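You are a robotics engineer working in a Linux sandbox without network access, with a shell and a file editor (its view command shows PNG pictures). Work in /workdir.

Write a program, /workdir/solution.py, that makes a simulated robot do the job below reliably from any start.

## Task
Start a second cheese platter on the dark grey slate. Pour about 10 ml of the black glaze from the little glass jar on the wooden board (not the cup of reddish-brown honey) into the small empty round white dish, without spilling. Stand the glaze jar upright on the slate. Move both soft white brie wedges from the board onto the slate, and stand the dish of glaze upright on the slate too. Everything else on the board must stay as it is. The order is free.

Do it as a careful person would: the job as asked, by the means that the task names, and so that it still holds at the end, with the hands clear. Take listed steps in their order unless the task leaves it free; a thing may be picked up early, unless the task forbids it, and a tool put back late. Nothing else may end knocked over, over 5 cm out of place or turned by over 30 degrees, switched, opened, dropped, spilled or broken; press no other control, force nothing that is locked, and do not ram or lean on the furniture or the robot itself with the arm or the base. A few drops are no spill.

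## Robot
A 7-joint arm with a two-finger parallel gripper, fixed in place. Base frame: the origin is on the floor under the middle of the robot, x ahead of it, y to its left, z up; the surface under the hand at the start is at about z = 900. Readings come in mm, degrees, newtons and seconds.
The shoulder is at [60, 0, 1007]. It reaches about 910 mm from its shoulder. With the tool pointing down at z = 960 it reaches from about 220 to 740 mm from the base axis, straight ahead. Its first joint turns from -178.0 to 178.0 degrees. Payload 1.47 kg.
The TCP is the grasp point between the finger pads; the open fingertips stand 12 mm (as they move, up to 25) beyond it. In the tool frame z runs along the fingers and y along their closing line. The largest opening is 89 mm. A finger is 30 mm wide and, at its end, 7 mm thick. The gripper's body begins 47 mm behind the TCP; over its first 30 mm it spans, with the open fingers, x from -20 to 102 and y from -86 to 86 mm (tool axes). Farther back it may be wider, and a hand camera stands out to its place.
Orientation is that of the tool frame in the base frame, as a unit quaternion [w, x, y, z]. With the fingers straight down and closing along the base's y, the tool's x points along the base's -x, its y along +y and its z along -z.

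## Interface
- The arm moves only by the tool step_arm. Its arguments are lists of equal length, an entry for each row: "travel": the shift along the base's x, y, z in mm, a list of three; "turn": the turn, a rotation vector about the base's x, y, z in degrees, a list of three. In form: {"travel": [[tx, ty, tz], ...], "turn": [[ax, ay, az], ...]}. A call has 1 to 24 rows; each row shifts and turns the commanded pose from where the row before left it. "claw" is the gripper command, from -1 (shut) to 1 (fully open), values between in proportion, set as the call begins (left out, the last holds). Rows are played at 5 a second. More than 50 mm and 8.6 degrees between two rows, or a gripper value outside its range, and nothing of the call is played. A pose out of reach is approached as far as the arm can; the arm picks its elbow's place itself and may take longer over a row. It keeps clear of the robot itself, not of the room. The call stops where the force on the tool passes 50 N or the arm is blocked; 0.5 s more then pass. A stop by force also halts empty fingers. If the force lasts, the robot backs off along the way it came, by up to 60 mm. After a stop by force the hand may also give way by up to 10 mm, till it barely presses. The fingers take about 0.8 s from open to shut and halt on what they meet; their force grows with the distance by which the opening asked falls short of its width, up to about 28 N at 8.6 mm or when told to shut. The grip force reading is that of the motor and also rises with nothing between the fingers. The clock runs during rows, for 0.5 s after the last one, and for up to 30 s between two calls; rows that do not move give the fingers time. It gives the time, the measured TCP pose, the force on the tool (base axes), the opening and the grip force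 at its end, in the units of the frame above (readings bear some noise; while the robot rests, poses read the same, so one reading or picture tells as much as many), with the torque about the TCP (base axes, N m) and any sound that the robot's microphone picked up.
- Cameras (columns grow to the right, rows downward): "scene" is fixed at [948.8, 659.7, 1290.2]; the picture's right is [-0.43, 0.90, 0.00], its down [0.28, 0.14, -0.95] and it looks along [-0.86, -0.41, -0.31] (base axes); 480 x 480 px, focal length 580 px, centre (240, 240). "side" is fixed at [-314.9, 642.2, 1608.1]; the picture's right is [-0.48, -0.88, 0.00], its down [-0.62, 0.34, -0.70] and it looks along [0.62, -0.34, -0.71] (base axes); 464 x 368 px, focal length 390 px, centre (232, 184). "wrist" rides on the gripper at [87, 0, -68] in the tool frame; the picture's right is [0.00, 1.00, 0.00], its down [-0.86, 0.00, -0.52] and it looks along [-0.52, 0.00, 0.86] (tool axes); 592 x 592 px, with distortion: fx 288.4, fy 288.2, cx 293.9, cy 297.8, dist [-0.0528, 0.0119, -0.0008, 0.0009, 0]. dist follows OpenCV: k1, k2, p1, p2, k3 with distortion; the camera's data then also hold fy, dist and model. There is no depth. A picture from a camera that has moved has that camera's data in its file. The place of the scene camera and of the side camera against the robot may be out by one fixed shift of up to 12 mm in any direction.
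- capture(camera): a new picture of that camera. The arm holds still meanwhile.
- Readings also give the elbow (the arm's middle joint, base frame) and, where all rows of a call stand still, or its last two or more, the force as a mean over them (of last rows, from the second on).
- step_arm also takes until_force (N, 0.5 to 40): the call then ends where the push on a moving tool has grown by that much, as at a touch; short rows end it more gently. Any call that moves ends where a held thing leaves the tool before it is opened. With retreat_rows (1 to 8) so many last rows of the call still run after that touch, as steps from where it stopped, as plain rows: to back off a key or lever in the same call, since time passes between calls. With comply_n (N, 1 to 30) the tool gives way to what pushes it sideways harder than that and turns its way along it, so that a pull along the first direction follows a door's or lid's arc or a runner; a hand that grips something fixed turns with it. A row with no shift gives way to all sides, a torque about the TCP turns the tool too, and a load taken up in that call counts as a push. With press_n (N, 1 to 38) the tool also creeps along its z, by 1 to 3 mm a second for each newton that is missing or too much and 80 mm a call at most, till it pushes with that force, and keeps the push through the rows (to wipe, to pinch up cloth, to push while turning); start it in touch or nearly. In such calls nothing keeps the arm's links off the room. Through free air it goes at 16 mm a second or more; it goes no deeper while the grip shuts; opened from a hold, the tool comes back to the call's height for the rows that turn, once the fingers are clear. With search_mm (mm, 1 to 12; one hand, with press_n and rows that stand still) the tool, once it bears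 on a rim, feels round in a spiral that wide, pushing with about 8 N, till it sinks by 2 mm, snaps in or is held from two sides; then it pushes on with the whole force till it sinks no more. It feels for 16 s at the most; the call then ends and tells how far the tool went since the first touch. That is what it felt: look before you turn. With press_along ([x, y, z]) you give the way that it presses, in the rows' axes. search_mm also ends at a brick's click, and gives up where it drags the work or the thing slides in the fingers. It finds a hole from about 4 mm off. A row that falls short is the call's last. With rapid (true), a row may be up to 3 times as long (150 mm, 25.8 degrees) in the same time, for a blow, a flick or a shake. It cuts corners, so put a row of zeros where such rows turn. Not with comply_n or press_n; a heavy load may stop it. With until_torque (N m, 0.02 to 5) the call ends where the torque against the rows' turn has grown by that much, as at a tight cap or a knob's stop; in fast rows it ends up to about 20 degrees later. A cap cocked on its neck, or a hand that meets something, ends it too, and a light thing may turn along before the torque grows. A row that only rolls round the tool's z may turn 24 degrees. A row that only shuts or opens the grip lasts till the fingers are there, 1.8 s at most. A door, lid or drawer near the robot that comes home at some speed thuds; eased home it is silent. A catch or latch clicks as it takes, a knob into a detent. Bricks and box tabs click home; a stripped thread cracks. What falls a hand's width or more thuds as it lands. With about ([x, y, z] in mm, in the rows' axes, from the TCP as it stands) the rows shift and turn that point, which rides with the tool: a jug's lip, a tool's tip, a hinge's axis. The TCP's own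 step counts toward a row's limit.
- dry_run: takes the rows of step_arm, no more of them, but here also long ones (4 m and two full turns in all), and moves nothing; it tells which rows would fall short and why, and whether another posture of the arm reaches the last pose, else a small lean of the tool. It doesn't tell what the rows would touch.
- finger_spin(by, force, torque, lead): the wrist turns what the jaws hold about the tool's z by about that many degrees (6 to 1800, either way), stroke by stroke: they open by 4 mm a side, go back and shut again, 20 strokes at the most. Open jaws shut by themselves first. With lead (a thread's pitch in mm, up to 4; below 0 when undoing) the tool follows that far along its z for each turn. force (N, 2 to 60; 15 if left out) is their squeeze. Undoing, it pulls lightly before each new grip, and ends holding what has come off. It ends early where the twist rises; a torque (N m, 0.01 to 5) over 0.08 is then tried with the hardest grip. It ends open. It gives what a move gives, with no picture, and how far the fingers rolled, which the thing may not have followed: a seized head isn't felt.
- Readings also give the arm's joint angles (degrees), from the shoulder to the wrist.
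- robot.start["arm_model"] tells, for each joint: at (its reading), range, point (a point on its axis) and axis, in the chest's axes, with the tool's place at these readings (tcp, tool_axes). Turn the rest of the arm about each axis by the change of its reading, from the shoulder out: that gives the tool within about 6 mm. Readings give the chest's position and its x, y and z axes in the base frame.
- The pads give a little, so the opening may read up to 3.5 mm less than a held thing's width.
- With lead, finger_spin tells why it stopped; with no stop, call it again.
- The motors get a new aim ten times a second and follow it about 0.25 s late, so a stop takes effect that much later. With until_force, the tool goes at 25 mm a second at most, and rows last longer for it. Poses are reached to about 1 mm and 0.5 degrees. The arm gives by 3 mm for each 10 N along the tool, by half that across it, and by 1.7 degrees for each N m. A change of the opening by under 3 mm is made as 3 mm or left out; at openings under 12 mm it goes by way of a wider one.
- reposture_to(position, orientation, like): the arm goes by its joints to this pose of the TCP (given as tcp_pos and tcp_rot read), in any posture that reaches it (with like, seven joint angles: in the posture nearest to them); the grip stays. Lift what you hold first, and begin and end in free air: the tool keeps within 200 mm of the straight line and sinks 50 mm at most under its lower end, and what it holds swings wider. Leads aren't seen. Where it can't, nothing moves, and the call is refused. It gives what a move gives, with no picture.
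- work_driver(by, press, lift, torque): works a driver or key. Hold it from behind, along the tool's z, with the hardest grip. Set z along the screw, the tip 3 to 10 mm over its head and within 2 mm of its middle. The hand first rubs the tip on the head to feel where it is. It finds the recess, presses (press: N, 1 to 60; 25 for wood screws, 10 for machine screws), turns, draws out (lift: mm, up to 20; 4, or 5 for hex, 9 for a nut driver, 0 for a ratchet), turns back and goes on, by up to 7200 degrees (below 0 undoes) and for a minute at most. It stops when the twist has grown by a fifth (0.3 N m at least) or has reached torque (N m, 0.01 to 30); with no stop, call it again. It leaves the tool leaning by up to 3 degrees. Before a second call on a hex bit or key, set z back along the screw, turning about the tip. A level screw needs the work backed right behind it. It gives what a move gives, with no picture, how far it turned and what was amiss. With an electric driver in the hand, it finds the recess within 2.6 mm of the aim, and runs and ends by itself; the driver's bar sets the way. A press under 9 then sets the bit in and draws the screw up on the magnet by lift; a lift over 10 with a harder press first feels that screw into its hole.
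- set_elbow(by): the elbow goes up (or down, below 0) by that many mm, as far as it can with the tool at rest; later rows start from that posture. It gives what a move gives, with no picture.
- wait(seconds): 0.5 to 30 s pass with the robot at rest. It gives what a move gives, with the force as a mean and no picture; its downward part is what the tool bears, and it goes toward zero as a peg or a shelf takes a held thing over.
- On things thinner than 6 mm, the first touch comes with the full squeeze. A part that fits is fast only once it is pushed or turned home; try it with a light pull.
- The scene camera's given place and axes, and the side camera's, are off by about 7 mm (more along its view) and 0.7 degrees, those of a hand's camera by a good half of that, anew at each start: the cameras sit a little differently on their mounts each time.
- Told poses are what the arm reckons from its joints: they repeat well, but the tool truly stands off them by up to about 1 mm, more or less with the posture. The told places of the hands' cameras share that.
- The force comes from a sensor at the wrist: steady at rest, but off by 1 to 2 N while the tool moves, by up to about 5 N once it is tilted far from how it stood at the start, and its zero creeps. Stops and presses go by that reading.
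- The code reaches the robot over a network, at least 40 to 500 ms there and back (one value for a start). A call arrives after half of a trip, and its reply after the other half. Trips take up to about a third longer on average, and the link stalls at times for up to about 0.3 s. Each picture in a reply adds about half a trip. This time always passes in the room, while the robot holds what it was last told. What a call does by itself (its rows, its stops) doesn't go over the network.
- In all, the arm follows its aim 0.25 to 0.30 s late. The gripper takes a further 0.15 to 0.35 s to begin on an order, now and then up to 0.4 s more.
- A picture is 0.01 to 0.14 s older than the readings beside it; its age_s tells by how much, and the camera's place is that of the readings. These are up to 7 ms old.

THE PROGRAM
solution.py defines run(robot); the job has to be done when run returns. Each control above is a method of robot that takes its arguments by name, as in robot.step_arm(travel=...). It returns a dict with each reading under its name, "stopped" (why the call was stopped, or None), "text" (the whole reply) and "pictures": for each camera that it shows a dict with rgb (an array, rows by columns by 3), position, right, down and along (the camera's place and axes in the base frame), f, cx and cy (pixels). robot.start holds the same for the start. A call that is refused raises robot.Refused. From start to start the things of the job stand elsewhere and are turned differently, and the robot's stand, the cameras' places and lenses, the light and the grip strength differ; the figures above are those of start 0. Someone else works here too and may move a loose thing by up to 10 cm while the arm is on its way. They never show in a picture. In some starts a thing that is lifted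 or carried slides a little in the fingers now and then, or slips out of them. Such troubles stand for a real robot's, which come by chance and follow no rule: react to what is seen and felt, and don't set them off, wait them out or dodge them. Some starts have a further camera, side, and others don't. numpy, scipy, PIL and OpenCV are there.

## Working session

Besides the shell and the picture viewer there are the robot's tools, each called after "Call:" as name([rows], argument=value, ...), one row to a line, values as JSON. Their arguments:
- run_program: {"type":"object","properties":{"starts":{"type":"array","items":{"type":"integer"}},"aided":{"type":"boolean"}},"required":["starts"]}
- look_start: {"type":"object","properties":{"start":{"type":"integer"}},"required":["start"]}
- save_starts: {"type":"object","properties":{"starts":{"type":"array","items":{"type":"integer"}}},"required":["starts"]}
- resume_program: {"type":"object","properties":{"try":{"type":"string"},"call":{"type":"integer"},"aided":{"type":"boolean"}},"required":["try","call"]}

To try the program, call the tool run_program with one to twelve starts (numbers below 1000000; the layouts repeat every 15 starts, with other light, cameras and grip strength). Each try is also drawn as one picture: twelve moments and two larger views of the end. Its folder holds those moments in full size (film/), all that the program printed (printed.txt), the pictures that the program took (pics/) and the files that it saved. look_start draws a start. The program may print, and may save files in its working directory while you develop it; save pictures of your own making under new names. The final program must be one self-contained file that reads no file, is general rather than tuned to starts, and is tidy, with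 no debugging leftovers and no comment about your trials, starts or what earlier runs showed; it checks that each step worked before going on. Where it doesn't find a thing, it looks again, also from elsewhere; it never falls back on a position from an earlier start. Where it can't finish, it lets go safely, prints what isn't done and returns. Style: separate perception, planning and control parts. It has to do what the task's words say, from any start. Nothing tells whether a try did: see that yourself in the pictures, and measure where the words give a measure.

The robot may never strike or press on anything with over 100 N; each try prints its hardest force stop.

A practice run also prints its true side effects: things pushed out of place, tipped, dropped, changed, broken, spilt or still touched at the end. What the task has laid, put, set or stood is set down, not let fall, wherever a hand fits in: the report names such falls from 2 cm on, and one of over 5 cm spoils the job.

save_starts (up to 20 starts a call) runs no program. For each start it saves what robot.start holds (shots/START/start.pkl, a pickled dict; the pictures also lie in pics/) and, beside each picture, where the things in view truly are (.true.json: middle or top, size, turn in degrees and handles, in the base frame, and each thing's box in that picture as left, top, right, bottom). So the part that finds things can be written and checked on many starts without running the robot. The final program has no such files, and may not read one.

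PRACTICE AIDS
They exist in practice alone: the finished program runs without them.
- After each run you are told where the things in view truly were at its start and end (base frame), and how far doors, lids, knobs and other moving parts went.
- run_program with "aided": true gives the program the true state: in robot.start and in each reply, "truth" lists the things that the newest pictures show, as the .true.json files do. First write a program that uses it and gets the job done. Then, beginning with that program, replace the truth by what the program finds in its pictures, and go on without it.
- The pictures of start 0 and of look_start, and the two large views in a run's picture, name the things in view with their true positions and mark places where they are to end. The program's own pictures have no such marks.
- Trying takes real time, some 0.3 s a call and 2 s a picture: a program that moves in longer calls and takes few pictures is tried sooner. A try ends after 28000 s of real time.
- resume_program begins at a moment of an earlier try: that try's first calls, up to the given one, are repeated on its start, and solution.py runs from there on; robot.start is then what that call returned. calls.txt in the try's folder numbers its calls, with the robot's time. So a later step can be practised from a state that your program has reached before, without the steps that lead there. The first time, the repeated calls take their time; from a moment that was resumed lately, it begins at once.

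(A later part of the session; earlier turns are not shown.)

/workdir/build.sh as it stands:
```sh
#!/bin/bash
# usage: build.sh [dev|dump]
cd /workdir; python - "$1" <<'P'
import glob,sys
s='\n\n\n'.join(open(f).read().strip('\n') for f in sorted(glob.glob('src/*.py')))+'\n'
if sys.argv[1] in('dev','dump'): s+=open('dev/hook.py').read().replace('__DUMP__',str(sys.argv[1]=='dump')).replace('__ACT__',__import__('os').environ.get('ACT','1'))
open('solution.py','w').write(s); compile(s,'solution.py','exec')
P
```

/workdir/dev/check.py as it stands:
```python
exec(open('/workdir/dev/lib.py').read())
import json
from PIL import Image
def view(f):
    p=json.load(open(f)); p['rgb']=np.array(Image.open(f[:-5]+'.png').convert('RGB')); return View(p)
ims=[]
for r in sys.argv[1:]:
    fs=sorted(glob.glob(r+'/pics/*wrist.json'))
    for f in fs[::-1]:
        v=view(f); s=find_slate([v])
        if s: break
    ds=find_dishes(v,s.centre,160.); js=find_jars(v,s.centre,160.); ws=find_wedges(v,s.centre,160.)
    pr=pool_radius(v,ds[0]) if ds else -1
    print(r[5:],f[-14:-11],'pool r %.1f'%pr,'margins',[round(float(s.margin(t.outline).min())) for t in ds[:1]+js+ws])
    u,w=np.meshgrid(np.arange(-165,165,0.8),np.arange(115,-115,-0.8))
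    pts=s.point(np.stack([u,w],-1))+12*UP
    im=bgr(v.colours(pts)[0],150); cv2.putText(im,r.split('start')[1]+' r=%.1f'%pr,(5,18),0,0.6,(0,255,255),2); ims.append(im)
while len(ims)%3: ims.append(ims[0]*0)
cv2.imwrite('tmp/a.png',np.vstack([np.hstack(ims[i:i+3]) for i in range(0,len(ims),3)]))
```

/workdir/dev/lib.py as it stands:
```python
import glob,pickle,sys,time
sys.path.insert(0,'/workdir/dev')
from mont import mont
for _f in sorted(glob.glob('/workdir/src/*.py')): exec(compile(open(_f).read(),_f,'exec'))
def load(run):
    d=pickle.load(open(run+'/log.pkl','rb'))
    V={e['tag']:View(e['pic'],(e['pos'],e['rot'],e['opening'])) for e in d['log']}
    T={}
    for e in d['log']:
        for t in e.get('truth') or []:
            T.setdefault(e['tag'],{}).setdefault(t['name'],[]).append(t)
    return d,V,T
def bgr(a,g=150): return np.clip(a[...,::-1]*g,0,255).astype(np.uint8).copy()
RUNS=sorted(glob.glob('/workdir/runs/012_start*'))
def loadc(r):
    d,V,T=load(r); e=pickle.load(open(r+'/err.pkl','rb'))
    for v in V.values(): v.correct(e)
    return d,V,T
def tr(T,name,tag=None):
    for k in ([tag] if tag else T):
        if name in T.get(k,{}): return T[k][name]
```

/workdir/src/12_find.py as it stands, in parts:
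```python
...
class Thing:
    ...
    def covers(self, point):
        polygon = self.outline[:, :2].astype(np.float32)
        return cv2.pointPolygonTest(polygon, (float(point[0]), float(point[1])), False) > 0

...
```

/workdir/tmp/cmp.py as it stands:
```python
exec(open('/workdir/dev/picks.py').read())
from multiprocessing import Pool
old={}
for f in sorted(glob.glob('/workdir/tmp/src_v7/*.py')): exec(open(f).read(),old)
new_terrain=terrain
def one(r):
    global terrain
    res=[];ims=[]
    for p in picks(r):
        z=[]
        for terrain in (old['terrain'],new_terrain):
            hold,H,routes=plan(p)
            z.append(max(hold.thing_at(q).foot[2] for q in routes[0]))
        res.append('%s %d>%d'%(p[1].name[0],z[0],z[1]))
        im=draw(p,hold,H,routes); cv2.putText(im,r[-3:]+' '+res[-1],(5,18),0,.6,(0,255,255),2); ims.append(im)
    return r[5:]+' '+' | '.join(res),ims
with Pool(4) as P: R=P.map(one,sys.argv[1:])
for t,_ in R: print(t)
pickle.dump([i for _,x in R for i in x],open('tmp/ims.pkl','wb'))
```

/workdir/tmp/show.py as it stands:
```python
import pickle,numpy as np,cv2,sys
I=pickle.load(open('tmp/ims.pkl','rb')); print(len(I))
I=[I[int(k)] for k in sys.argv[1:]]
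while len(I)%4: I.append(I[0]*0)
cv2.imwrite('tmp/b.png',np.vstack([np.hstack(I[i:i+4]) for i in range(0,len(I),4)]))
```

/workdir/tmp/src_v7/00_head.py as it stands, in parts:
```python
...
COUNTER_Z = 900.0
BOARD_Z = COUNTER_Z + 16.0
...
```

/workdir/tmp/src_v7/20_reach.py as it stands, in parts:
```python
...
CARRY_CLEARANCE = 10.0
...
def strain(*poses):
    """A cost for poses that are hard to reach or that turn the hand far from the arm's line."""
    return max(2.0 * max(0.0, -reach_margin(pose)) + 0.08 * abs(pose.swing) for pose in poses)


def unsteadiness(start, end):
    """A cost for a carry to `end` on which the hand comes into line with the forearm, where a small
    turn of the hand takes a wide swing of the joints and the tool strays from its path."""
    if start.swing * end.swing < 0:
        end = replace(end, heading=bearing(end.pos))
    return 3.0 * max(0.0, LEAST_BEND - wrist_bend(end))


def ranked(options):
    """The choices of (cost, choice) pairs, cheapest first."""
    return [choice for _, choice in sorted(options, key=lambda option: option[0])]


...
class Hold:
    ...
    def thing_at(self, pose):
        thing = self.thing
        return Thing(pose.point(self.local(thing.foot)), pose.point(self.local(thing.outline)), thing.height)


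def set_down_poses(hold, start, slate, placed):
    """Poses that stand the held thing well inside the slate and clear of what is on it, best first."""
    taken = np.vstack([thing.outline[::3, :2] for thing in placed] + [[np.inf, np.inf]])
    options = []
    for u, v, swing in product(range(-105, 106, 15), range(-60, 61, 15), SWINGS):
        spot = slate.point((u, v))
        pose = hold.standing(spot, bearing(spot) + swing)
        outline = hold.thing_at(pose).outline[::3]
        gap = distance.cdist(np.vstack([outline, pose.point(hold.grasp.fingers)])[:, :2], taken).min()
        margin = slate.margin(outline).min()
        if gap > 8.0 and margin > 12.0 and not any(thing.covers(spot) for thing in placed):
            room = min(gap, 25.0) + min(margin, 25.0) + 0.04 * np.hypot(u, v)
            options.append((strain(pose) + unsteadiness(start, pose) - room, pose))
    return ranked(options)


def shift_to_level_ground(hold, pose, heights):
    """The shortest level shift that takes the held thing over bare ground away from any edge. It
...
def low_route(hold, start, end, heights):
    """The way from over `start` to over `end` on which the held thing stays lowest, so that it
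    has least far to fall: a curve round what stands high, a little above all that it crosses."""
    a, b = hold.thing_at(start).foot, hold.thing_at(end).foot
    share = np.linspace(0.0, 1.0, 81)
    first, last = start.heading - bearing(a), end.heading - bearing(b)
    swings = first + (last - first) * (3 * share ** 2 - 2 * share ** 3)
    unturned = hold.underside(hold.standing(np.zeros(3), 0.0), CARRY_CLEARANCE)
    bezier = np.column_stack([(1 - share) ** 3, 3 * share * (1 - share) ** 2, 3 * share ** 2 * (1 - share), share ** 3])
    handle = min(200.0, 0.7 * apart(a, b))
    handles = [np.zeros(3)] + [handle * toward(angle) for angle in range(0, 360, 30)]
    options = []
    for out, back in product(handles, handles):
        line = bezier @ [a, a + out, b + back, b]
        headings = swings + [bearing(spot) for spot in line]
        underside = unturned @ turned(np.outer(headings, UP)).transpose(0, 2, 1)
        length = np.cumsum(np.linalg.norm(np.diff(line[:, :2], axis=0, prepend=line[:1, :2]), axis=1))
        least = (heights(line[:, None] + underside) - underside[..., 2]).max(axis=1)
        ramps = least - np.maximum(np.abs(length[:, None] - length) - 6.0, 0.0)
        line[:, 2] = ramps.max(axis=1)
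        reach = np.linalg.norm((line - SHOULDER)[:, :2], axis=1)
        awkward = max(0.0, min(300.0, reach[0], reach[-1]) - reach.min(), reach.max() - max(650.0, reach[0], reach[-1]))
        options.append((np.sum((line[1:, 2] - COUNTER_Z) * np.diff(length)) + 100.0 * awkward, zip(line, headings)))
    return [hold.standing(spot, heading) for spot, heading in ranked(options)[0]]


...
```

View /workdir/tmp/b.png

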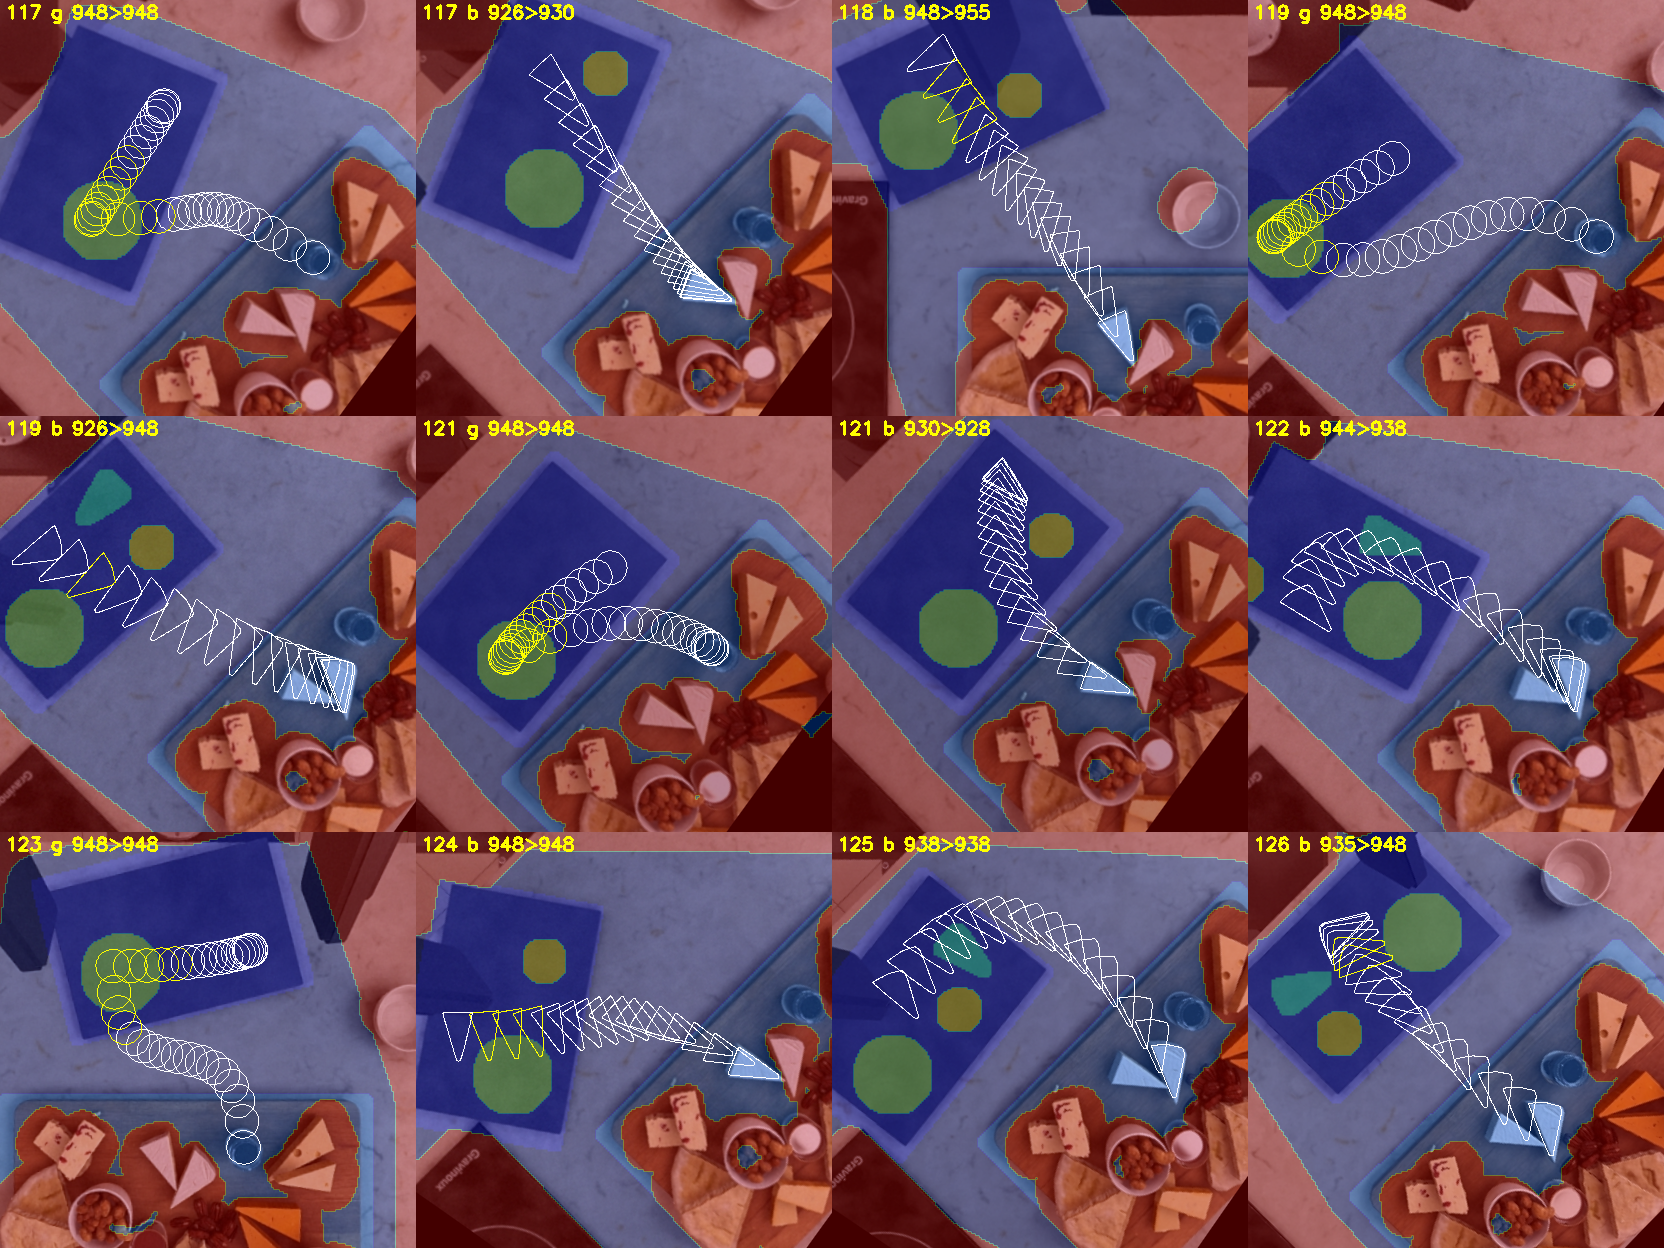

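```bash
cd /workdir && python - <<'P'
s=open('/workdir/src/20_reach.py').read()
old='''        options.append((np.sum((line[1:, 2] - COUNTER_Z) * np.diff(length)) + 100.0 * awkward, zip(line, headings)))
'''
new='''        risk = line[1:, 2] - COUNTER_Z + 4.0 * np.maximum(0.0, line[1:, 2] - BOARD_Z - CARRY_CLEARANCE)
        options.append((risk @ np.diff(length) + 100.0 * awkward, zip(line, headings)))
'''
assert old in s
s=s.replace(old,new)
old=s[s.index("        if gap > 8.0 and margin > 12.0"):s.index("    return ranked(options)\n\n\ndef shift_to_level_ground")]
new='''        if gap > 8.0 and margin > 12.0 and not any(thing.covers(spot) for thing in placed):
            lane = distance.cdist(np.linspace(spot, origin, 40)[:, :2], taken).min()
            room = min(gap, 25.0) + min(margin, 25.0) + 0.04 * np.hypot(u, v) + 0.2 * min(lane, 40.0)
            options.append((strain(pose) + unsteadiness(start, pose) - room, pose))
'''
s=s.replace(old,new).replace('''[[np.inf, np.inf]])
    options = []
''','''[[np.inf, np.inf]])
    origin, options = hold.thing_at(start).foot, []
''')
open('/workdir/src/20_reach.py','w').write(s)
P
OMP_NUM_THREADS=1 python tmp/cmp.py runs/035_start*; python tmp/show.py 2 4 6 7 11 14 18 22 26 30 35 39
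```

```text
035_start117 d 919>919 | d 919>919 | g 948>948 | b 926>930 | b 926>928
035_start118 d 919>919 | b 926>957 | b 926>926
035_start119 d 919>919 | g 948>948 | b 926>926 | b 926>948
035_start120 d 919>919 | b 926>926 | b 926>926
035_start121 d 920>920 | g 948>948 | b 926>926 | b 926>926
035_start122 d 919>919 | d 919>919 | b 926>926 | b 944>938
035_start123 d 919>919 | g 948>948 | b 926>926 | b 926>926
035_start124 d 920>920 | g 948>948 | g 948>948 | b 926>926 | b 926>926
035_start125 d 920>920 | g 948>948 | b 926>926 | b 938>938
035_start126 d 919>919 | g 948>948 | b 927>927 | b 926>926
035_start127 d 920>920 | d 919>919 | b 926>926 | b 926>926
035_start128 d 920>920 | g 948>948 | b 926>926 | b 926>926 | b 926>926
49
```

View /workdir/tmp/b.png

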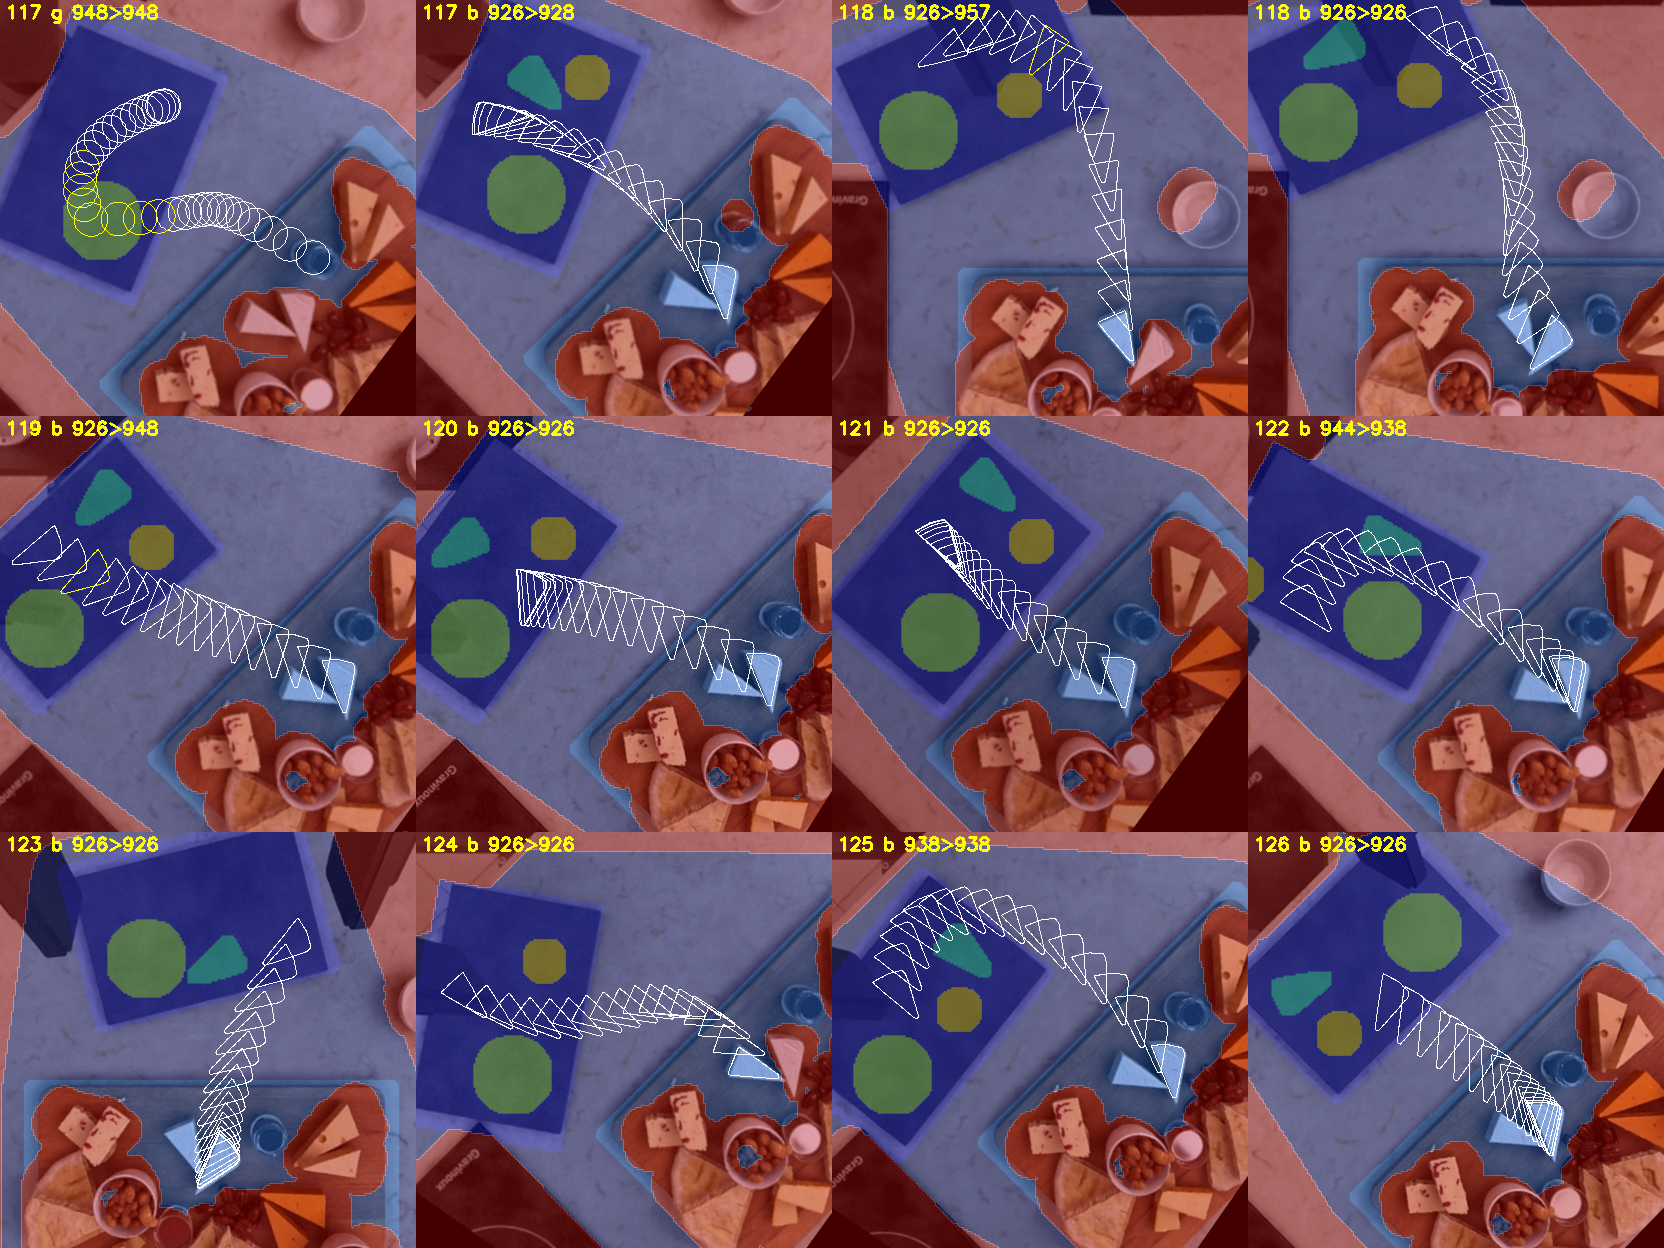

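```bash
cd /workdir && ./build.sh && rm -rf tmp/src_v8 && cp -r src tmp/src_v8 && cp solution.py tmp/solution_v8.py && awk 'length>120' solution.py | wc -l && sed -n '/^def terrain/,$p' src/12_find.py
```

```text
0
def terrain(views, board, slate, placed, lifted):
    """A function that gives the height of what lies under points between the lifted thing and the
    slate. Later views count over earlier ones; ground that is not seen to be bare counts as high."""
    middle, half, step = (lifted.foot + slate.centre) / 2, apart(lifted.foot, slate.centre) / 2 + 300.0, 2.5
    plans = [[view.plan(at_height(middle, z), half, step) for z in (COUNTER_Z, BOARD_Z)] for view in views]
    plan = plans[0][0]
    from_board, from_slate = distance_from(plan, board.outline), distance_from(plan, slate.corners)
    mid_board = ndimage.distance_transform_edt(from_board == 0.0, step) > 12.0
    edges = (from_board < 18.0) & ~mid_board | (from_slate < 14.0)
    taken = np.ones(plan.seen.shape, bool)
    for view, (low, high) in zip(views, plans):
        steep = np.linalg.norm((plan.grid - view.pos)[..., :2], axis=2) < 1.2 * (view.pos[2] - COUNTER_Z)
        bare = np.where(mid_board, bare_board(high), bare_counter(low)) | edges
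        taken = np.where(low.seen & high.seen & steep, ~bare, taken)
    from_lifted = distance_from(plan, lifted.outline)
    taken = ndimage.binary_opening(taken & (from_lifted > 3.0 + 0.2 * lifted.height), iterations=2)
    berth = np.minimum(0.2 * from_lifted, 20.0)  # seen at a slant, what overhangs shows farther off than it is
    taken = ndimage.distance_transform_edt(~taken, step) <= berth
    off_counter = distance_from(plan, np.vstack([board.outline, slate.corners, lifted.outline])) > 40.0
    height = np.select([taken & (from_slate > 4.0) | off_counter, from_board < 8.0, from_slate < 4.0],
                       [FOOD_TOP_Z, BOARD_Z, SLATE_Z], COUNTER_Z)
    for thing in placed:
        height[distance_from(plan, thing.outline) < 4.0] = thing.foot[2] + thing.height
    height = ndimage.maximum_filter(height, size=3)
    return lambda points: FOOD_TOP_Z + plan.sample(height - FOOD_TOP_Z, points)
```

Call:
run_program(starts=[129,130,131,132,133,134,135,136,137,138,139,140])

```text
start 129: the program ran to its end; ended at 488 s after 231 calls; force stops 0; side effects: none; picture: runs/036_start129/film.png
truly, at the start (base frame, mm): small glaze jar middle [406.0, 543.0, 935.0], turned -45.0 degrees; dip dish middle [250.0, 541.0, 915.0], turned 136.0 degrees; slate top [417.0, 246.0, 909.0], turned -57.0 degrees; brie wedge middle [486.0, 478.0, 926.0]; brie wedge middle [474.0, 525.0, 926.0]; slate middle [417.0, 246.0, 904.0], turned -57.0 degrees; cheese crumb middle [511.0, 383.0, 918.0], turned -45.0 degrees; cranberry cheese block middle [547.0, 402.0, 933.0], turned -47.0 degrees; cranberry cheese block middle [570.0, 383.0, 922.0], turned -45.0 degrees; cashew middle [564.0, 469.0, 959.0], turned 46.0 degrees; almond middle [571.0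, 451.0, 951.0], turned 159.0 degrees; almond middle [551.0, 469.0, 951.0], turned -92.0 degrees; almond middle [559.0, 467.0, 950.0], turned -107.0 degrees; almond middle [574.0, 467.0, 957.0], turned 42.0 degrees; almond middle [557.0, 485.0, 959.0], turned 50.0 degrees; peanut middle [580.0, 460.0, 956.0], turned 56.0 degrees
truly, at the end (base frame, mm): small glaze jar middle [490.0, 187.0, 928.0], turned -98.0 degrees; dip dish middle [400.0, 325.0, 924.0], turned 107.0 degrees; slate top [417.0, 246.0, 909.0], turned -57.0 degrees; brie wedge middle [436.0, 134.0, 919.0]; brie wedge middle [476.0, 266.0, 919.0]; slate middle [417.0, 246.0, 904.0], turned -57.0 degrees; cranberry cheese block middle [547.0, 402.0, 933.0], turned -47.0 degrees; cranberry cheese block middle [570.0, 383.0, 922.0], turned -45.0 degrees; hob power key middle [704.0, 24.0, 906.0], slid to -0.0 (shut 0.0, open 2.0); almond middle [571.0, 451.0, 951.0], turned 159.0 degrees; almond middle [551.0, 469.0, 951.0], turned -92.0 degrees; peanut middle [587.0, 452.0, 952.0], turned -33.0 degrees; cashew middle [564.0, 469.0, 959.0], turned 46.0 degrees; flatbread wedge middle [636.0, 412.0, 922.0]; peanut middle [580.0, 460.0, 956.0], turned 56.0 degrees; almond middle [574.0, 467.0, 957.0], turned 42.0 degrees
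truly, parts that move: hob power key slides from 0 (shut) to 2 (open) mm: -0 at the start, -0 to -0 on the way, -0 at the end
The platter is started.

start 130: the program ran to its end; ended at 458 s after 230 calls; force stops 0; side effects: none; picture: runs/036_start130/film.png
truly, at the start (base frame, mm): small glaze jar middle [406.0, 614.0, 935.0], turned -45.0 degrees; dip dish middle [175.0, 723.0, 915.0], turned -134.0 degrees; slate top [347.0, 296.0, 909.0], turned 118.0 degrees; brie wedge middle [486.0, 549.0, 926.0]; brie wedge middle [474.0, 595.0, 926.0]; slate middle [347.0, 296.0, 904.0], turned 118.0 degrees
truly, at the end (base frame, mm): small glaze jar middle [429.0, 237.0, 928.0], turned -86.0 degrees; dip dish middle [340.0, 378.0, 924.0], turned -164.0 degrees; slate top [347.0, 296.0, 909.0], turned 118.0 degrees; brie wedge middle [351.0, 194.0, 919.0]; brie wedge middle [362.0, 270.0, 919.0]; slate middle [347.0, 296.0, 904.0], turned 118.0 degrees; cheese crumb middle [511.0, 453.0, 918.0], turned -45.0 degrees; cranberry cheese block middle [547.0, 472.0, 933.0], turned -47.0 degrees; cranberry cheese block middle [570.0, 454.0, 922.0], turned -45.0 degrees; almond middle [571.0, 522.0, 951.0], turned 159.0 degrees; cashew middle [564.0, 540.0, 959.0], turned 46.0 degrees; almond middle [574.0, 538.0, 957.0], turned 42.0 degrees; peanut middle [580.0, 531.0, 956.0], turned 56.0 degrees; peanut middle [587.0, 523.0, 952.0], turned -33.0 degrees; almond middle [557.0, 556.0, 959.0], turned 50.0 degrees; peanut middle [568.0, 552.0, 962.0], turned 41.0 degrees
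truly, parts that move: hob power key slides from 0 (shut) to 2 (open) mm: -0 at the start, -0 to -0 on the way, -0 at the end
The platter is started.

start 131: the program ran to its end; ended at 408 s after 217 calls; force stops 0; side effects: none; picture: runs/036_start131/film.png
truly, at the start (base frame, mm): small glaze jar middle [621.0, 97.0, 935.0], turned -90.0 degrees; dip dish middle [421.0, 340.0, 915.0], turned -134.0 degrees; slate top [405.0, 93.0, 909.0], turned -98.0 degrees; brie wedge middle [632.0, -6.0, 926.0]; brie wedge middle [656.0, 36.0, 926.0]; slate middle [405.0, 93.0, 904.0], turned -98.0 degrees; emmental wedge middle [622.0, 168.0, 924.0], turned -90.0 degrees; cranberry cheese block middle [621.0, -103.0, 933.0], turned -92.0 degrees; cashew middle [680.0, -67.0, 959.0], turned 1.0 degrees; almond middle [687.0, -51.0, 959.0], turned 5.0 degrees; almond middle [675.0, -65.0, 950.0], turned -152.0 degrees; peanut middle [692.0, -62.0, 962.0], turned -4.0 degrees; almond middle [673.0, -85.0, 951.0], turned 114.0 degrees; almond middle [690.0, -59.0, 954.0], turned -24.0 degrees; almond middle [686.0, -76.0, 957.0], turned -3.0 degrees; emmental wedge middle [658.0, 171.0, 935.0], turned -89.0 degrees
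truly, at the end (base frame, mm): small glaze jar middle [438.0, -3.0, 928.0], turned -100.0 degrees; dip dish middle [444.0, 164.0, 924.0], turned -155.0 degrees; slate top [405.0, 93.0, 909.0], turned -98.0 degrees; brie wedge middle [416.0, 60.0, 919.0]; brie wedge middle [347.0, 133.0, 919.0]; slate middle [405.0, 93.0, 904.0], turned -98.0 degrees; cheese crumb middle [582.0, -91.0, 918.0], turned -90.0 degrees; emmental wedge middle [622.0, 168.0, 924.0], turned -90.0 degrees; cranberry cheese block middle [621.0, -103.0, 933.0], turned -92.0 degrees; emmental wedge middle [658.0, 171.0, 935.0], turned -89.0 degrees; cranberry cheese block middle [624.0, -132.0, 922.0], turned -90.0 degrees; cashew middle [680.0, -67.0, 959.0], turned 1.0 degrees; almond middle [687.0, -51.0, 959.0], turned 5.0 degrees; almond middle [673.0, -85.0, 951.0], turned 114.0 degrees; almond middle [690.0, -59.0, 954.0], turned -24.0 degrees; peanut middle [692.0, -62.0, 962.0], turned -4.0 degrees
The platter is started.

start 132: the program ran to its end; ended at 416 s after 220 calls; force stops 0; side effects: none; picture: runs/036_start132/film.png
truly, at the start (base frame, mm): small glaze jar middle [442.0, 579.0, 935.0], turned -45.0 degrees; dip dish middle [128.0, 605.0, 915.0], turned -104.0 degrees; slate top [317.0, 317.0, 909.0], turned -23.0 degrees; brie wedge middle [521.0, 514.0, 926.0]; brie wedge middle [510.0, 560.0, 926.0]; slate middle [317.0, 317.0, 904.0], turned -23.0 degrees
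truly, at the end (base frame, mm): small glaze jar middle [251.0, 394.0, 928.0], turned -57.0 degrees; dip dish middle [396.0, 314.0, 924.0], turned -150.0 degrees; slate top [317.0, 317.0, 909.0], turned -23.0 degrees; brie wedge middle [270.0, 320.0, 919.0]; brie wedge middle [328.0, 264.0, 919.0]; slate middle [317.0, 317.0, 904.0], turned -23.0 degrees; cheese crumb middle [546.0, 418.0, 918.0], turned -45.0 degrees; cranberry cheese block middle [583.0, 437.0, 933.0], turned -47.0 degrees; cranberry cheese block middle [606.0, 419.0, 922.0], turned -45.0 degrees; emmental wedge middle [391.0, 630.0, 924.0], turned -45.0 degrees; almond middle [594.0, 502.0, 950.0], turned -107.0 degrees; almond middle [607.0, 486.0, 951.0], turned 159.0 degrees; cashew middle [599.0, 504.0, 959.0], turned 46.0 degrees; almond middle [592.0, 521.0, 959.0], turned 50.0 degrees; almond middle [610.0, 502.0, 957.0], turned 42.0 degrees; peanut middle [615.0, 496.0, 956.0], turned 56.0 degrees
The platter is started.

start 133: the program ran to its end; ended at 469 s after 247 calls; force stops 0; side effects: none; picture: runs/036_start133/film.png
truly, at the start (base frame, mm): small glaze jar middle [671.0, 47.0, 935.0], turned -90.0 degrees; dip dish middle [534.0, 53.0, 915.0], turned 116.0 degrees; slate top [370.0, -254.0, 909.0], turned -65.0 degrees; brie wedge middle [682.0, -56.0, 926.0]; brie wedge middle [706.0, -15.0, 926.0]; slate middle [370.0, -254.0, 904.0], turned -65.0 degrees; cranberry cheese block middle [671.0, -153.0, 933.0], turned -92.0 degrees; cranberry cheese block middle [674.0, -182.0, 922.0], turned -90.0 degrees; almond middle [723.0, -135.0, 951.0], turned 114.0 degrees; cashew middle [730.0, -117.0, 959.0], turned 1.0 degrees; peanut middle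 [735.0, -146.0, 952.0], turned -78.0 degrees; peanut middle [736.0, -135.0, 956.0], turned 11.0 degrees; almond middle [736.0, -126.0, 957.0], turned -3.0 degrees; almond middle [725.0, -115.0, 950.0], turned -152.0 degrees; hob power key middle [515.0, -531.0, 906.0], slid to -0.0 (shut 0.0, open 2.0); peanut middle [742.0, -112.0, 962.0], turned -4.0 degrees
truly, at the end (base frame, mm): small glaze jar middle [386.0, -182.0, 928.0], turned -94.0 degrees; dip dish middle [431.0, -310.0, 924.0], turned 72.0 degrees; slate top [370.0, -254.0, 909.0], turned -65.0 degrees; brie wedge middle [336.0, -287.0, 919.0]; brie wedge middle [311.0, -166.0, 919.0]; slate middle [370.0, -254.0, 904.0], turned -65.0 degrees; cheese crumb middle [632.0, -141.0, 918.0], turned -90.0 degrees; cranberry cheese block middle [671.0, -153.0, 933.0], turned -92.0 degrees; cranberry cheese block middle [674.0, -182.0, 922.0], turned -90.0 degrees; hob power key middle [515.0, -531.0, 906.0], slid to -0.0 (shut 0.0, open 2.0); almond middle [723.0, -135.0, 951.0], turned 114.0 degrees; cashew middle [730.0, -117.0, 959.0], turned 1.0 degrees; peanut middle [735.0, -146.0, 952.0], turned -78.0 degrees
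truly, parts that move: hob power key slides from 0 (shut) to 2 (open) mm: -0 at the start, -0 to -0 on the way, -0 at the end
The platter is started.

start 134: the program ran to its end; ended at 485 s after 240 calls; force stops 0; side effects: none; picture: runs/036_start134/film.png
truly, at the start (base frame, mm): small glaze jar middle [406.0, 543.0, 935.0], turned -45.0 degrees; dip dish middle [192.0, 655.0, 915.0], turned -8.0 degrees; slate top [336.0, 193.0, 909.0], turned 132.0 degrees; brie wedge middle [486.0, 479.0, 926.0]; brie wedge middle [474.0, 525.0, 926.0]; slate middle [336.0, 193.0, 904.0], turned 132.0 degrees; cranberry cheese block middle [547.0, 402.0, 933.0], turned -47.0 degrees; cranberry cheese block middle [570.0, 383.0, 922.0], turned -45.0 degrees; cashew middle [563.0, 469.0, 959.0], turned 46.0 degrees; almond middle [559.0, 467.0, 950.0], turned -107.0 degrees; almond middle [557.0, 486.0, 959.0], turned 50.0 degrees; almond middle [574.0, 467.0, 957.0], turned 42.0 degrees; peanut middle [580.0, 461.0, 956.0], turned 56.0 degrees; peanut middle [568.0, 481.0, 962.0], turned 41.0 degrees; peanut middle [587.0, 452.0, 952.0], turned -33.0 degrees; almond middle [565.0, 482.0, 954.0], turned 21.0 degrees
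truly, at the end (base frame, mm): small glaze jar middle [307.0, 290.0, 928.0], turned -49.0 degrees; dip dish middle [405.0, 156.0, 924.0], turned -58.0 degrees; slate top [336.0, 193.0, 909.0], turned 132.0 degrees; brie wedge middle [370.0, 245.0, 919.0]; brie wedge middle [242.0, 230.0, 919.0]; slate middle [336.0, 193.0, 904.0], turned 132.0 degrees; cheese crumb middle [511.0, 383.0, 918.0], turned -45.0 degrees; cranberry cheese block middle [547.0, 402.0, 933.0], turned -47.0 degrees; cranberry cheese block middle [570.0, 383.0, 922.0], turned -45.0 degrees; cashew middle [563.0, 469.0, 959.0], turned 46.0 degrees; almond middle [557.0, 486.0, 959.0], turned 50.0 degrees; almond middle [574.0, 467.0, 957.0], turned 42.0 degrees; peanut middle [580.0, 461.0, 956.0], turned 56.0 degrees; peanut middle [587.0, 452.0, 952.0], turned -33.0 degrees; peanut middle [568.0, 481.0, 962.0], turned 41.0 degrees
truly, parts that move: hob power key slides from 0 (shut) to 2 (open) mm: -0 at the start, -0 to -0 on the way, -0 at the end
The platter is started.

start 135: the program ran to its end; ended at 483 s after 234 calls; force stops 0; side effects: none; picture: runs/036_start135/film.png
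truly, at the start (base frame, mm): small glaze jar middle [371.0, 579.0, 935.0], turned -45.0 degrees; dip dish middle [37.0, 535.0, 915.0], turned -28.0 degrees; slate top [316.0, 207.0, 909.0], turned 144.0 degrees; brie wedge middle [451.0, 514.0, 926.0]; brie wedge middle [439.0, 560.0, 926.0]; slate middle [316.0, 207.0, 904.0], turned 144.0 degrees
truly, at the end (base frame, mm): small glaze jar middle [321.0, 262.0, 928.0], turned -62.0 degrees; dip dish middle [393.0, 187.0, 924.0], turned -95.0 degrees; slate top [316.0, 207.0, 909.0], turned 144.0 degrees; brie wedge middle [246.0, 259.0, 919.0]; brie wedge middle [290.0, 172.0, 919.0]; slate middle [316.0, 207.0, 904.0], turned 144.0 degrees; cheese crumb middle [475.0, 418.0, 918.0], turned -45.0 degrees; cranberry cheese block middle [512.0, 437.0, 933.0], turned -47.0 degrees; cranberry cheese block middle [535.0, 419.0, 922.0], turned -45.0 degrees; almond middle [536.0, 486.0, 951.0], turned 159.0 degrees; almond middle [516.0, 504.0, 951.0], turned -92.0 degrees
truly, parts that move: hob power key slides from 0 (shut) to 2 (open) mm: -0 at the start, -0 to -0 on the way, -0 at the end; hob minus key slides from 0 (shut) to 2 (open) mm: -0 at the start, -0 to -0 on the way, -0 at the end; left peninsula cupboard door turns from 0 (shut) to 108 (open) degrees: 0 at the start, 0 to 0 on the way, 0 at the end
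The platter is started.

start 136: the program ran to its end; ended at 520 s after 223 calls; force stops 0; side effects: none; picture: runs/036_start136/film.png
truly, at the start (base frame, mm): small glaze jar middle [442.0, 579.0, 935.0], turned -45.0 degrees; dip dish middle [-10.0, 508.0, 915.0], turned 45.0 degrees; slate top [378.0, 360.0, 909.0], turned 140.0 degrees; brie wedge middle [521.0, 514.0, 926.0]; brie wedge middle [510.0, 560.0, 926.0]
truly, at the end (base frame, mm): small glaze jar middle [339.0, 454.0, 928.0], turned -57.0 degrees; dip dish middle [452.0, 333.0, 924.0], turned -14.0 degrees; slate top [378.0, 360.0, 909.0], turned 140.0 degrees; brie wedge middle [315.0, 355.0, 919.0]; brie wedge middle [406.0, 415.0, 919.0]; slate middle [378.0, 360.0, 904.0], turned 140.0 degrees; cheese crumb middle [546.0, 418.0, 918.0], turned -45.0 degrees; cranberry cheese block middle [583.0, 437.0, 933.0], turned -47.0 degrees; cranberry cheese block middle [606.0, 419.0, 922.0], turned -45.0 degrees; almond middle [586.0, 504.0, 951.0], turned -92.0 degrees; cashew middle [599.0, 504.0, 959.0], turned 46.0 degrees; almond middle [594.0, 502.0, 950.0], turned -107.0 degrees; almond middle [592.0, 521.0, 959.0], turned 50.0 degrees; almond middle [610.0, 502.0, 957.0], turned 42.0 degrees; peanut middle [603.0, 516.0, 962.0], turned 41.0 degrees; peanut middle [615.0, 496.0, 956.0], turned 56.0 degrees
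truly, parts that move: left peninsula cupboard door turns from 0 (shut) to 108 (open) degrees: 0 at the start, 0 to 0 on the way, 0 at the end
The platter is started.

start 137: the program ran to its end; ended at 433 s after 237 calls; force stops 0; side effects: none; picture: runs/036_start137/film.png
truly, at the start (base frame, mm): small glaze jar middle [371.0, 579.0, 935.0], turned -45.0 degrees; dip dish middle [31.0, 658.0, 915.0], turned -131.0 degrees; slate top [303.0, 272.0, 909.0], turned 61.0 degrees; brie wedge middle [451.0, 514.0, 926.0]; brie wedge middle [439.0, 560.0, 926.0]; slate middle [303.0, 272.0, 904.0], turned 61.0 degrees
truly, at the end (base frame, mm): small glaze jar middle [300.0, 171.0, 928.0], turned 149.0 degrees; dip dish middle [365.0, 322.0, 924.0], turned -178.0 degrees; slate top [303.0, 272.0, 909.0], turned 61.0 degrees; brie wedge middle [266.0, 327.0, 919.0]; brie wedge middle [349.0, 230.0, 919.0]; slate middle [303.0, 272.0, 904.0], turned 61.0 degrees; cheese crumb middle [475.0, 418.0, 918.0], turned -45.0 degrees; cranberry cheese block middle [512.0, 437.0, 933.0], turned -47.0 degrees; cranberry cheese block middle [535.0, 419.0, 922.0], turned -45.0 degrees; almond middle [536.0, 487.0, 951.0], turned 159.0 degrees; cashew middle [528.0, 504.0, 959.0], turned 46.0 degrees; almond middle [522.0, 521.0, 959.0], turned 50.0 degrees; almond middle [539.0, 503.0, 957.0], turned 42.0 degrees; peanut middle [544.0, 496.0, 956.0], turned 56.0 degrees; peanut middle [552.0, 488.0, 952.0], turned -33.0 degrees; peanut middle [533.0, 516.0, 962.0], turned 41.0 degrees
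truly, parts that move: hob power key slides from 0 (shut) to 2 (open) mm: -0 at the start, -0 to -0 on the way, -0 at the end; hob minus key slides from 0 (shut) to 2 (open) mm: -0 at the start, -0 to -0 on the way, -0 at the end
Trying again: the dish is no longer where it was.
The platter is started.

start 138: the program ran to its end; ended at 435 s after 223 calls; force stops 0; side effects: none; picture: runs/036_start138/film.png
truly, at the start (base frame, mm): small glaze jar middle [621.0, 97.0, 935.0], turned -90.0 degrees; dip dish middle [458.0, 305.0, 915.0], turned -179.0 degrees; slate top [351.0, 8.0, 909.0], turned -75.0 degrees; brie wedge middle [632.0, -6.0, 926.0]; brie wedge middle [656.0, 36.0, 926.0]; slate middle [351.0, 8.0, 904.0], turned -75.0 degrees; emmental wedge middle [622.0, 168.0, 924.0], turned -90.0 degrees; cranberry cheese block middle [621.0, -103.0, 933.0], turned -92.0 degrees; almond middle [671.0, -58.0, 951.0], turned -137.0 degrees; almond middle [687.0, -51.0, 959.0], turned 5.0 degrees; cashew middle [680.0, -67.0, 959.0], turned 1.0 degrees; almond middle [675.0, -65.0, 950.0], turned -152.0 degrees; peanut middle [692.0, -62.0, 962.0], turned -4.0 degrees; emmental wedge middle [658.0, 171.0, 935.0], turned -89.0 degrees; almond middle [673.0, -85.0, 951.0], turned 114.0 degrees; almond middle [690.0, -59.0, 954.0], turned -24.0 degrees
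truly, at the end (base frame, mm): small glaze jar middle [343.0, 98.0, 928.0], turned 143.0 degrees; dip dish middle [399.0, -58.0, 924.0], turned 131.0 degrees; slate top [351.0, 8.0, 909.0], turned -75.0 degrees; brie wedge middle [391.0, 32.0, 919.0]; brie wedge middle [320.0, -109.0, 919.0]; slate middle [351.0, 8.0, 904.0], turned -75.0 degrees; cheese crumb middle [582.0, -91.0, 918.0], turned -90.0 degrees; cranberry cheese block middle [621.0, -103.0, 933.0], turned -92.0 degrees; cranberry cheese block middle [624.0, -132.0, 922.0], turned -90.0 degrees; almond middle [671.0, -58.0, 951.0], turned -137.0 degrees; almond middle [673.0, -85.0, 951.0], turned 114.0 degrees; cashew middle [680.0, -67.0, 959.0], turned 1.0 degrees; almond middle [687.0, -51.0, 959.0], turned 5.0 degrees; almond middle [686.0, -76.0, 957.0], turned -3.0 degrees; peanut middle [686.0, -85.0, 956.0], turned 11.0 degrees; peanut middle [692.0, -62.0, 962.0], turned -4.0 degrees
The platter is started.

start 139: the program ran to its end; ended at 523 s after 234 calls; force stops 0; side effects: none; picture: runs/036_start139/film.png
truly, at the start (base frame, mm): small glaze jar middle [406.0, 543.0, 935.0], turned -45.0 degrees; dip dish middle [3.0, 462.0, 915.0], turned -60.0 degrees; slate top [419.0, 164.0, 909.0], turned 170.0 degrees; brie wedge middle [486.0, 479.0, 926.0]; brie wedge middle [474.0, 525.0, 926.0]; slate middle [419.0, 164.0, 904.0], turned 170.0 degrees; emmental wedge middle [356.0, 595.0, 924.0], turned -45.0 degrees; cranberry cheese block middle [547.0, 402.0, 933.0], turned -47.0 degrees
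truly, at the end (base frame, mm): small glaze jar middle [352.0, 221.0, 928.0], turned -65.0 degrees; dip dish middle [494.0, 180.0, 924.0], turned -131.0 degrees; slate top [419.0, 164.0, 909.0], turned 170.0 degrees; brie wedge middle [395.0, 122.0, 919.0]; brie wedge middle [310.0, 152.0, 919.0]; slate middle [419.0, 164.0, 904.0], turned 170.0 degrees; cheese crumb middle [511.0, 383.0, 918.0], turned -45.0 degrees; cranberry cheese block middle [547.0, 402.0, 933.0], turned -47.0 degrees; cranberry cheese block middle [570.0, 383.0, 922.0], turned -45.0 degrees; hob power key middle [704.0, 24.0, 906.0], slid to -0.0 (shut 0.0, open 2.0); cashew middle [563.0, 469.0, 959.0], turned 46.0 degrees; flatbread wedge middle [636.0, 413.0, 922.0]; nut bowl middle [578.0, 475.0, 938.0], turned -45.0 degrees; cashew middle [566.0, 501.0, 964.0], turned 79.0 degrees; hob minus key middle [732.0, -4.0, 906.0], slid to -0.0 (shut 0.0, open 2.0)
truly, parts that move: hob power key slides from 0 (shut) to 2 (open) mm: -0 at the start, -0 to -0 on the way, -0 at the end; left peninsula cupboard door turns from 0 (shut) to 108 (open) degrees: 0 at the start, 0 to 0 on the way, 0 at the end; hob minus key slides from 0 (shut) to 2 (open) mm: -0 at the start, -0 to -0 on the way, -0 at the end
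The platter is started.

start 140: the program ran to its end; ended at 489 s after 247 calls; force stops 0; side effects: none; picture: runs/036_start140/film.png
truly, at the start (base frame, mm): small glaze jar middle [406.0, 543.0, 935.0], turned -45.0 degrees; dip dish middle [35.0, 605.0, 915.0], turned 45.0 degrees; slate top [412.0, 200.0, 909.0], turned 141.0 degrees; brie wedge middle [486.0, 478.0, 926.0]; brie wedge middle [474.0, 525.0, 926.0]
truly, at the end (base frame, mm): small glaze jar middle [393.0, 272.0, 928.0], turned -83.0 degrees; dip dish middle [485.0, 179.0, 924.0], turned -29.0 degrees; slate top [412.0, 200.0, 909.0], turned 141.0 degrees; brie wedge middle [319.0, 254.0, 919.0]; brie wedge middle [382.0, 189.0, 919.0]; slate middle [412.0, 200.0, 904.0], turned 141.0 degrees; cheese crumb middle [511.0, 383.0, 918.0], turned -45.0 degrees; cranberry cheese block middle [547.0, 402.0, 933.0], turned -47.0 degrees; cranberry cheese block middle [570.0, 383.0, 922.0], turned -45.0 degrees; almond middle [571.0, 451.0, 951.0], turned 159.0 degrees; cashew middle [564.0, 469.0, 959.0], turned 46.0 degrees; peanut middle [587.0, 452.0, 952.0], turned -33.0 degrees; peanut middle [580.0, 460.0, 956.0], turned 56.0 degrees; almond middle [574.0, 467.0, 957.0], turned 42.0 degrees; almond middle [557.0, 485.0, 959.0], turned 50.0 degrees; peanut middle [568.0, 481.0, 962.0], turned 41.0 degrees
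truly, parts that move: hob power key slides from 0 (shut) to 2 (open) mm: -0 at the start, -0 to -0 on the way, -0 at the end
The platter is started.
```

```bash
cd /workdir && python dev/check.py runs/036_start*; cat > dev/boardcheck.py <<'P'
"""board seen from the fixed camera at the start and at the end, and their difference"""
import sys,glob,numpy as np,cv2
rows=[]
for r in sys.argv[1:]:
    fs=sorted(glob.glob(r+'/film/*')); a,b=[cv2.imread(f) for f in (fs[0],fs[-1])]
    a,b=a[150:400,120:520],b[150:400,120:520]
    d=cv2.absdiff(cv2.GaussianBlur(a,(3,3),0),cv2.GaussianBlur(b,(3,3),0)).max(axis=2)
    o=(b*.6).astype(np.uint8); o[d>28]=(255,0,255); cv2.putText(o,r[-3:],(5,18),0,.6,(0,255,255),2); rows.append(o)
while len(rows)%3: rows.append(rows[0]*0)
cv2.imwrite('tmp/b.png',np.vstack([np.hstack(rows[i:i+3]) for i in range(0,len(rows),3)]))
P
python dev/boardcheck.py runs/036_start*
```

```text
036_start129 272 pool r 25.5 margins [29, 41, 26, 28]
036_start130 271 pool r 27.3 margins [26, 35, 56, 27]
036_start131 254 pool r 27.6 margins [29, 33, 47, 20]
036_start132 258 pool r 26.8 margins [30, 36, 59, 32]
036_start133 287 pool r 27.7 margins [25, 34, 35, 26]
036_start134 280 pool r 26.4 margins [32, 39, 27, 32]
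036_start135 275 pool r 28.0 margins [27, 31, 38, 37]
036_start136 264 pool r 26.8 margins [30, 36, 25, 31]
036_start137 277 pool r 26.9 margins [28, 34, 26, 29]
036_start138 261 pool r 27.0 margins [28, 40, 32, 17]
036_start139 275 pool r 28.1 margins [27, 33, 24, 26]
036_start140 287 pool r 27.0 margins [29, 36, 42, 30]
```

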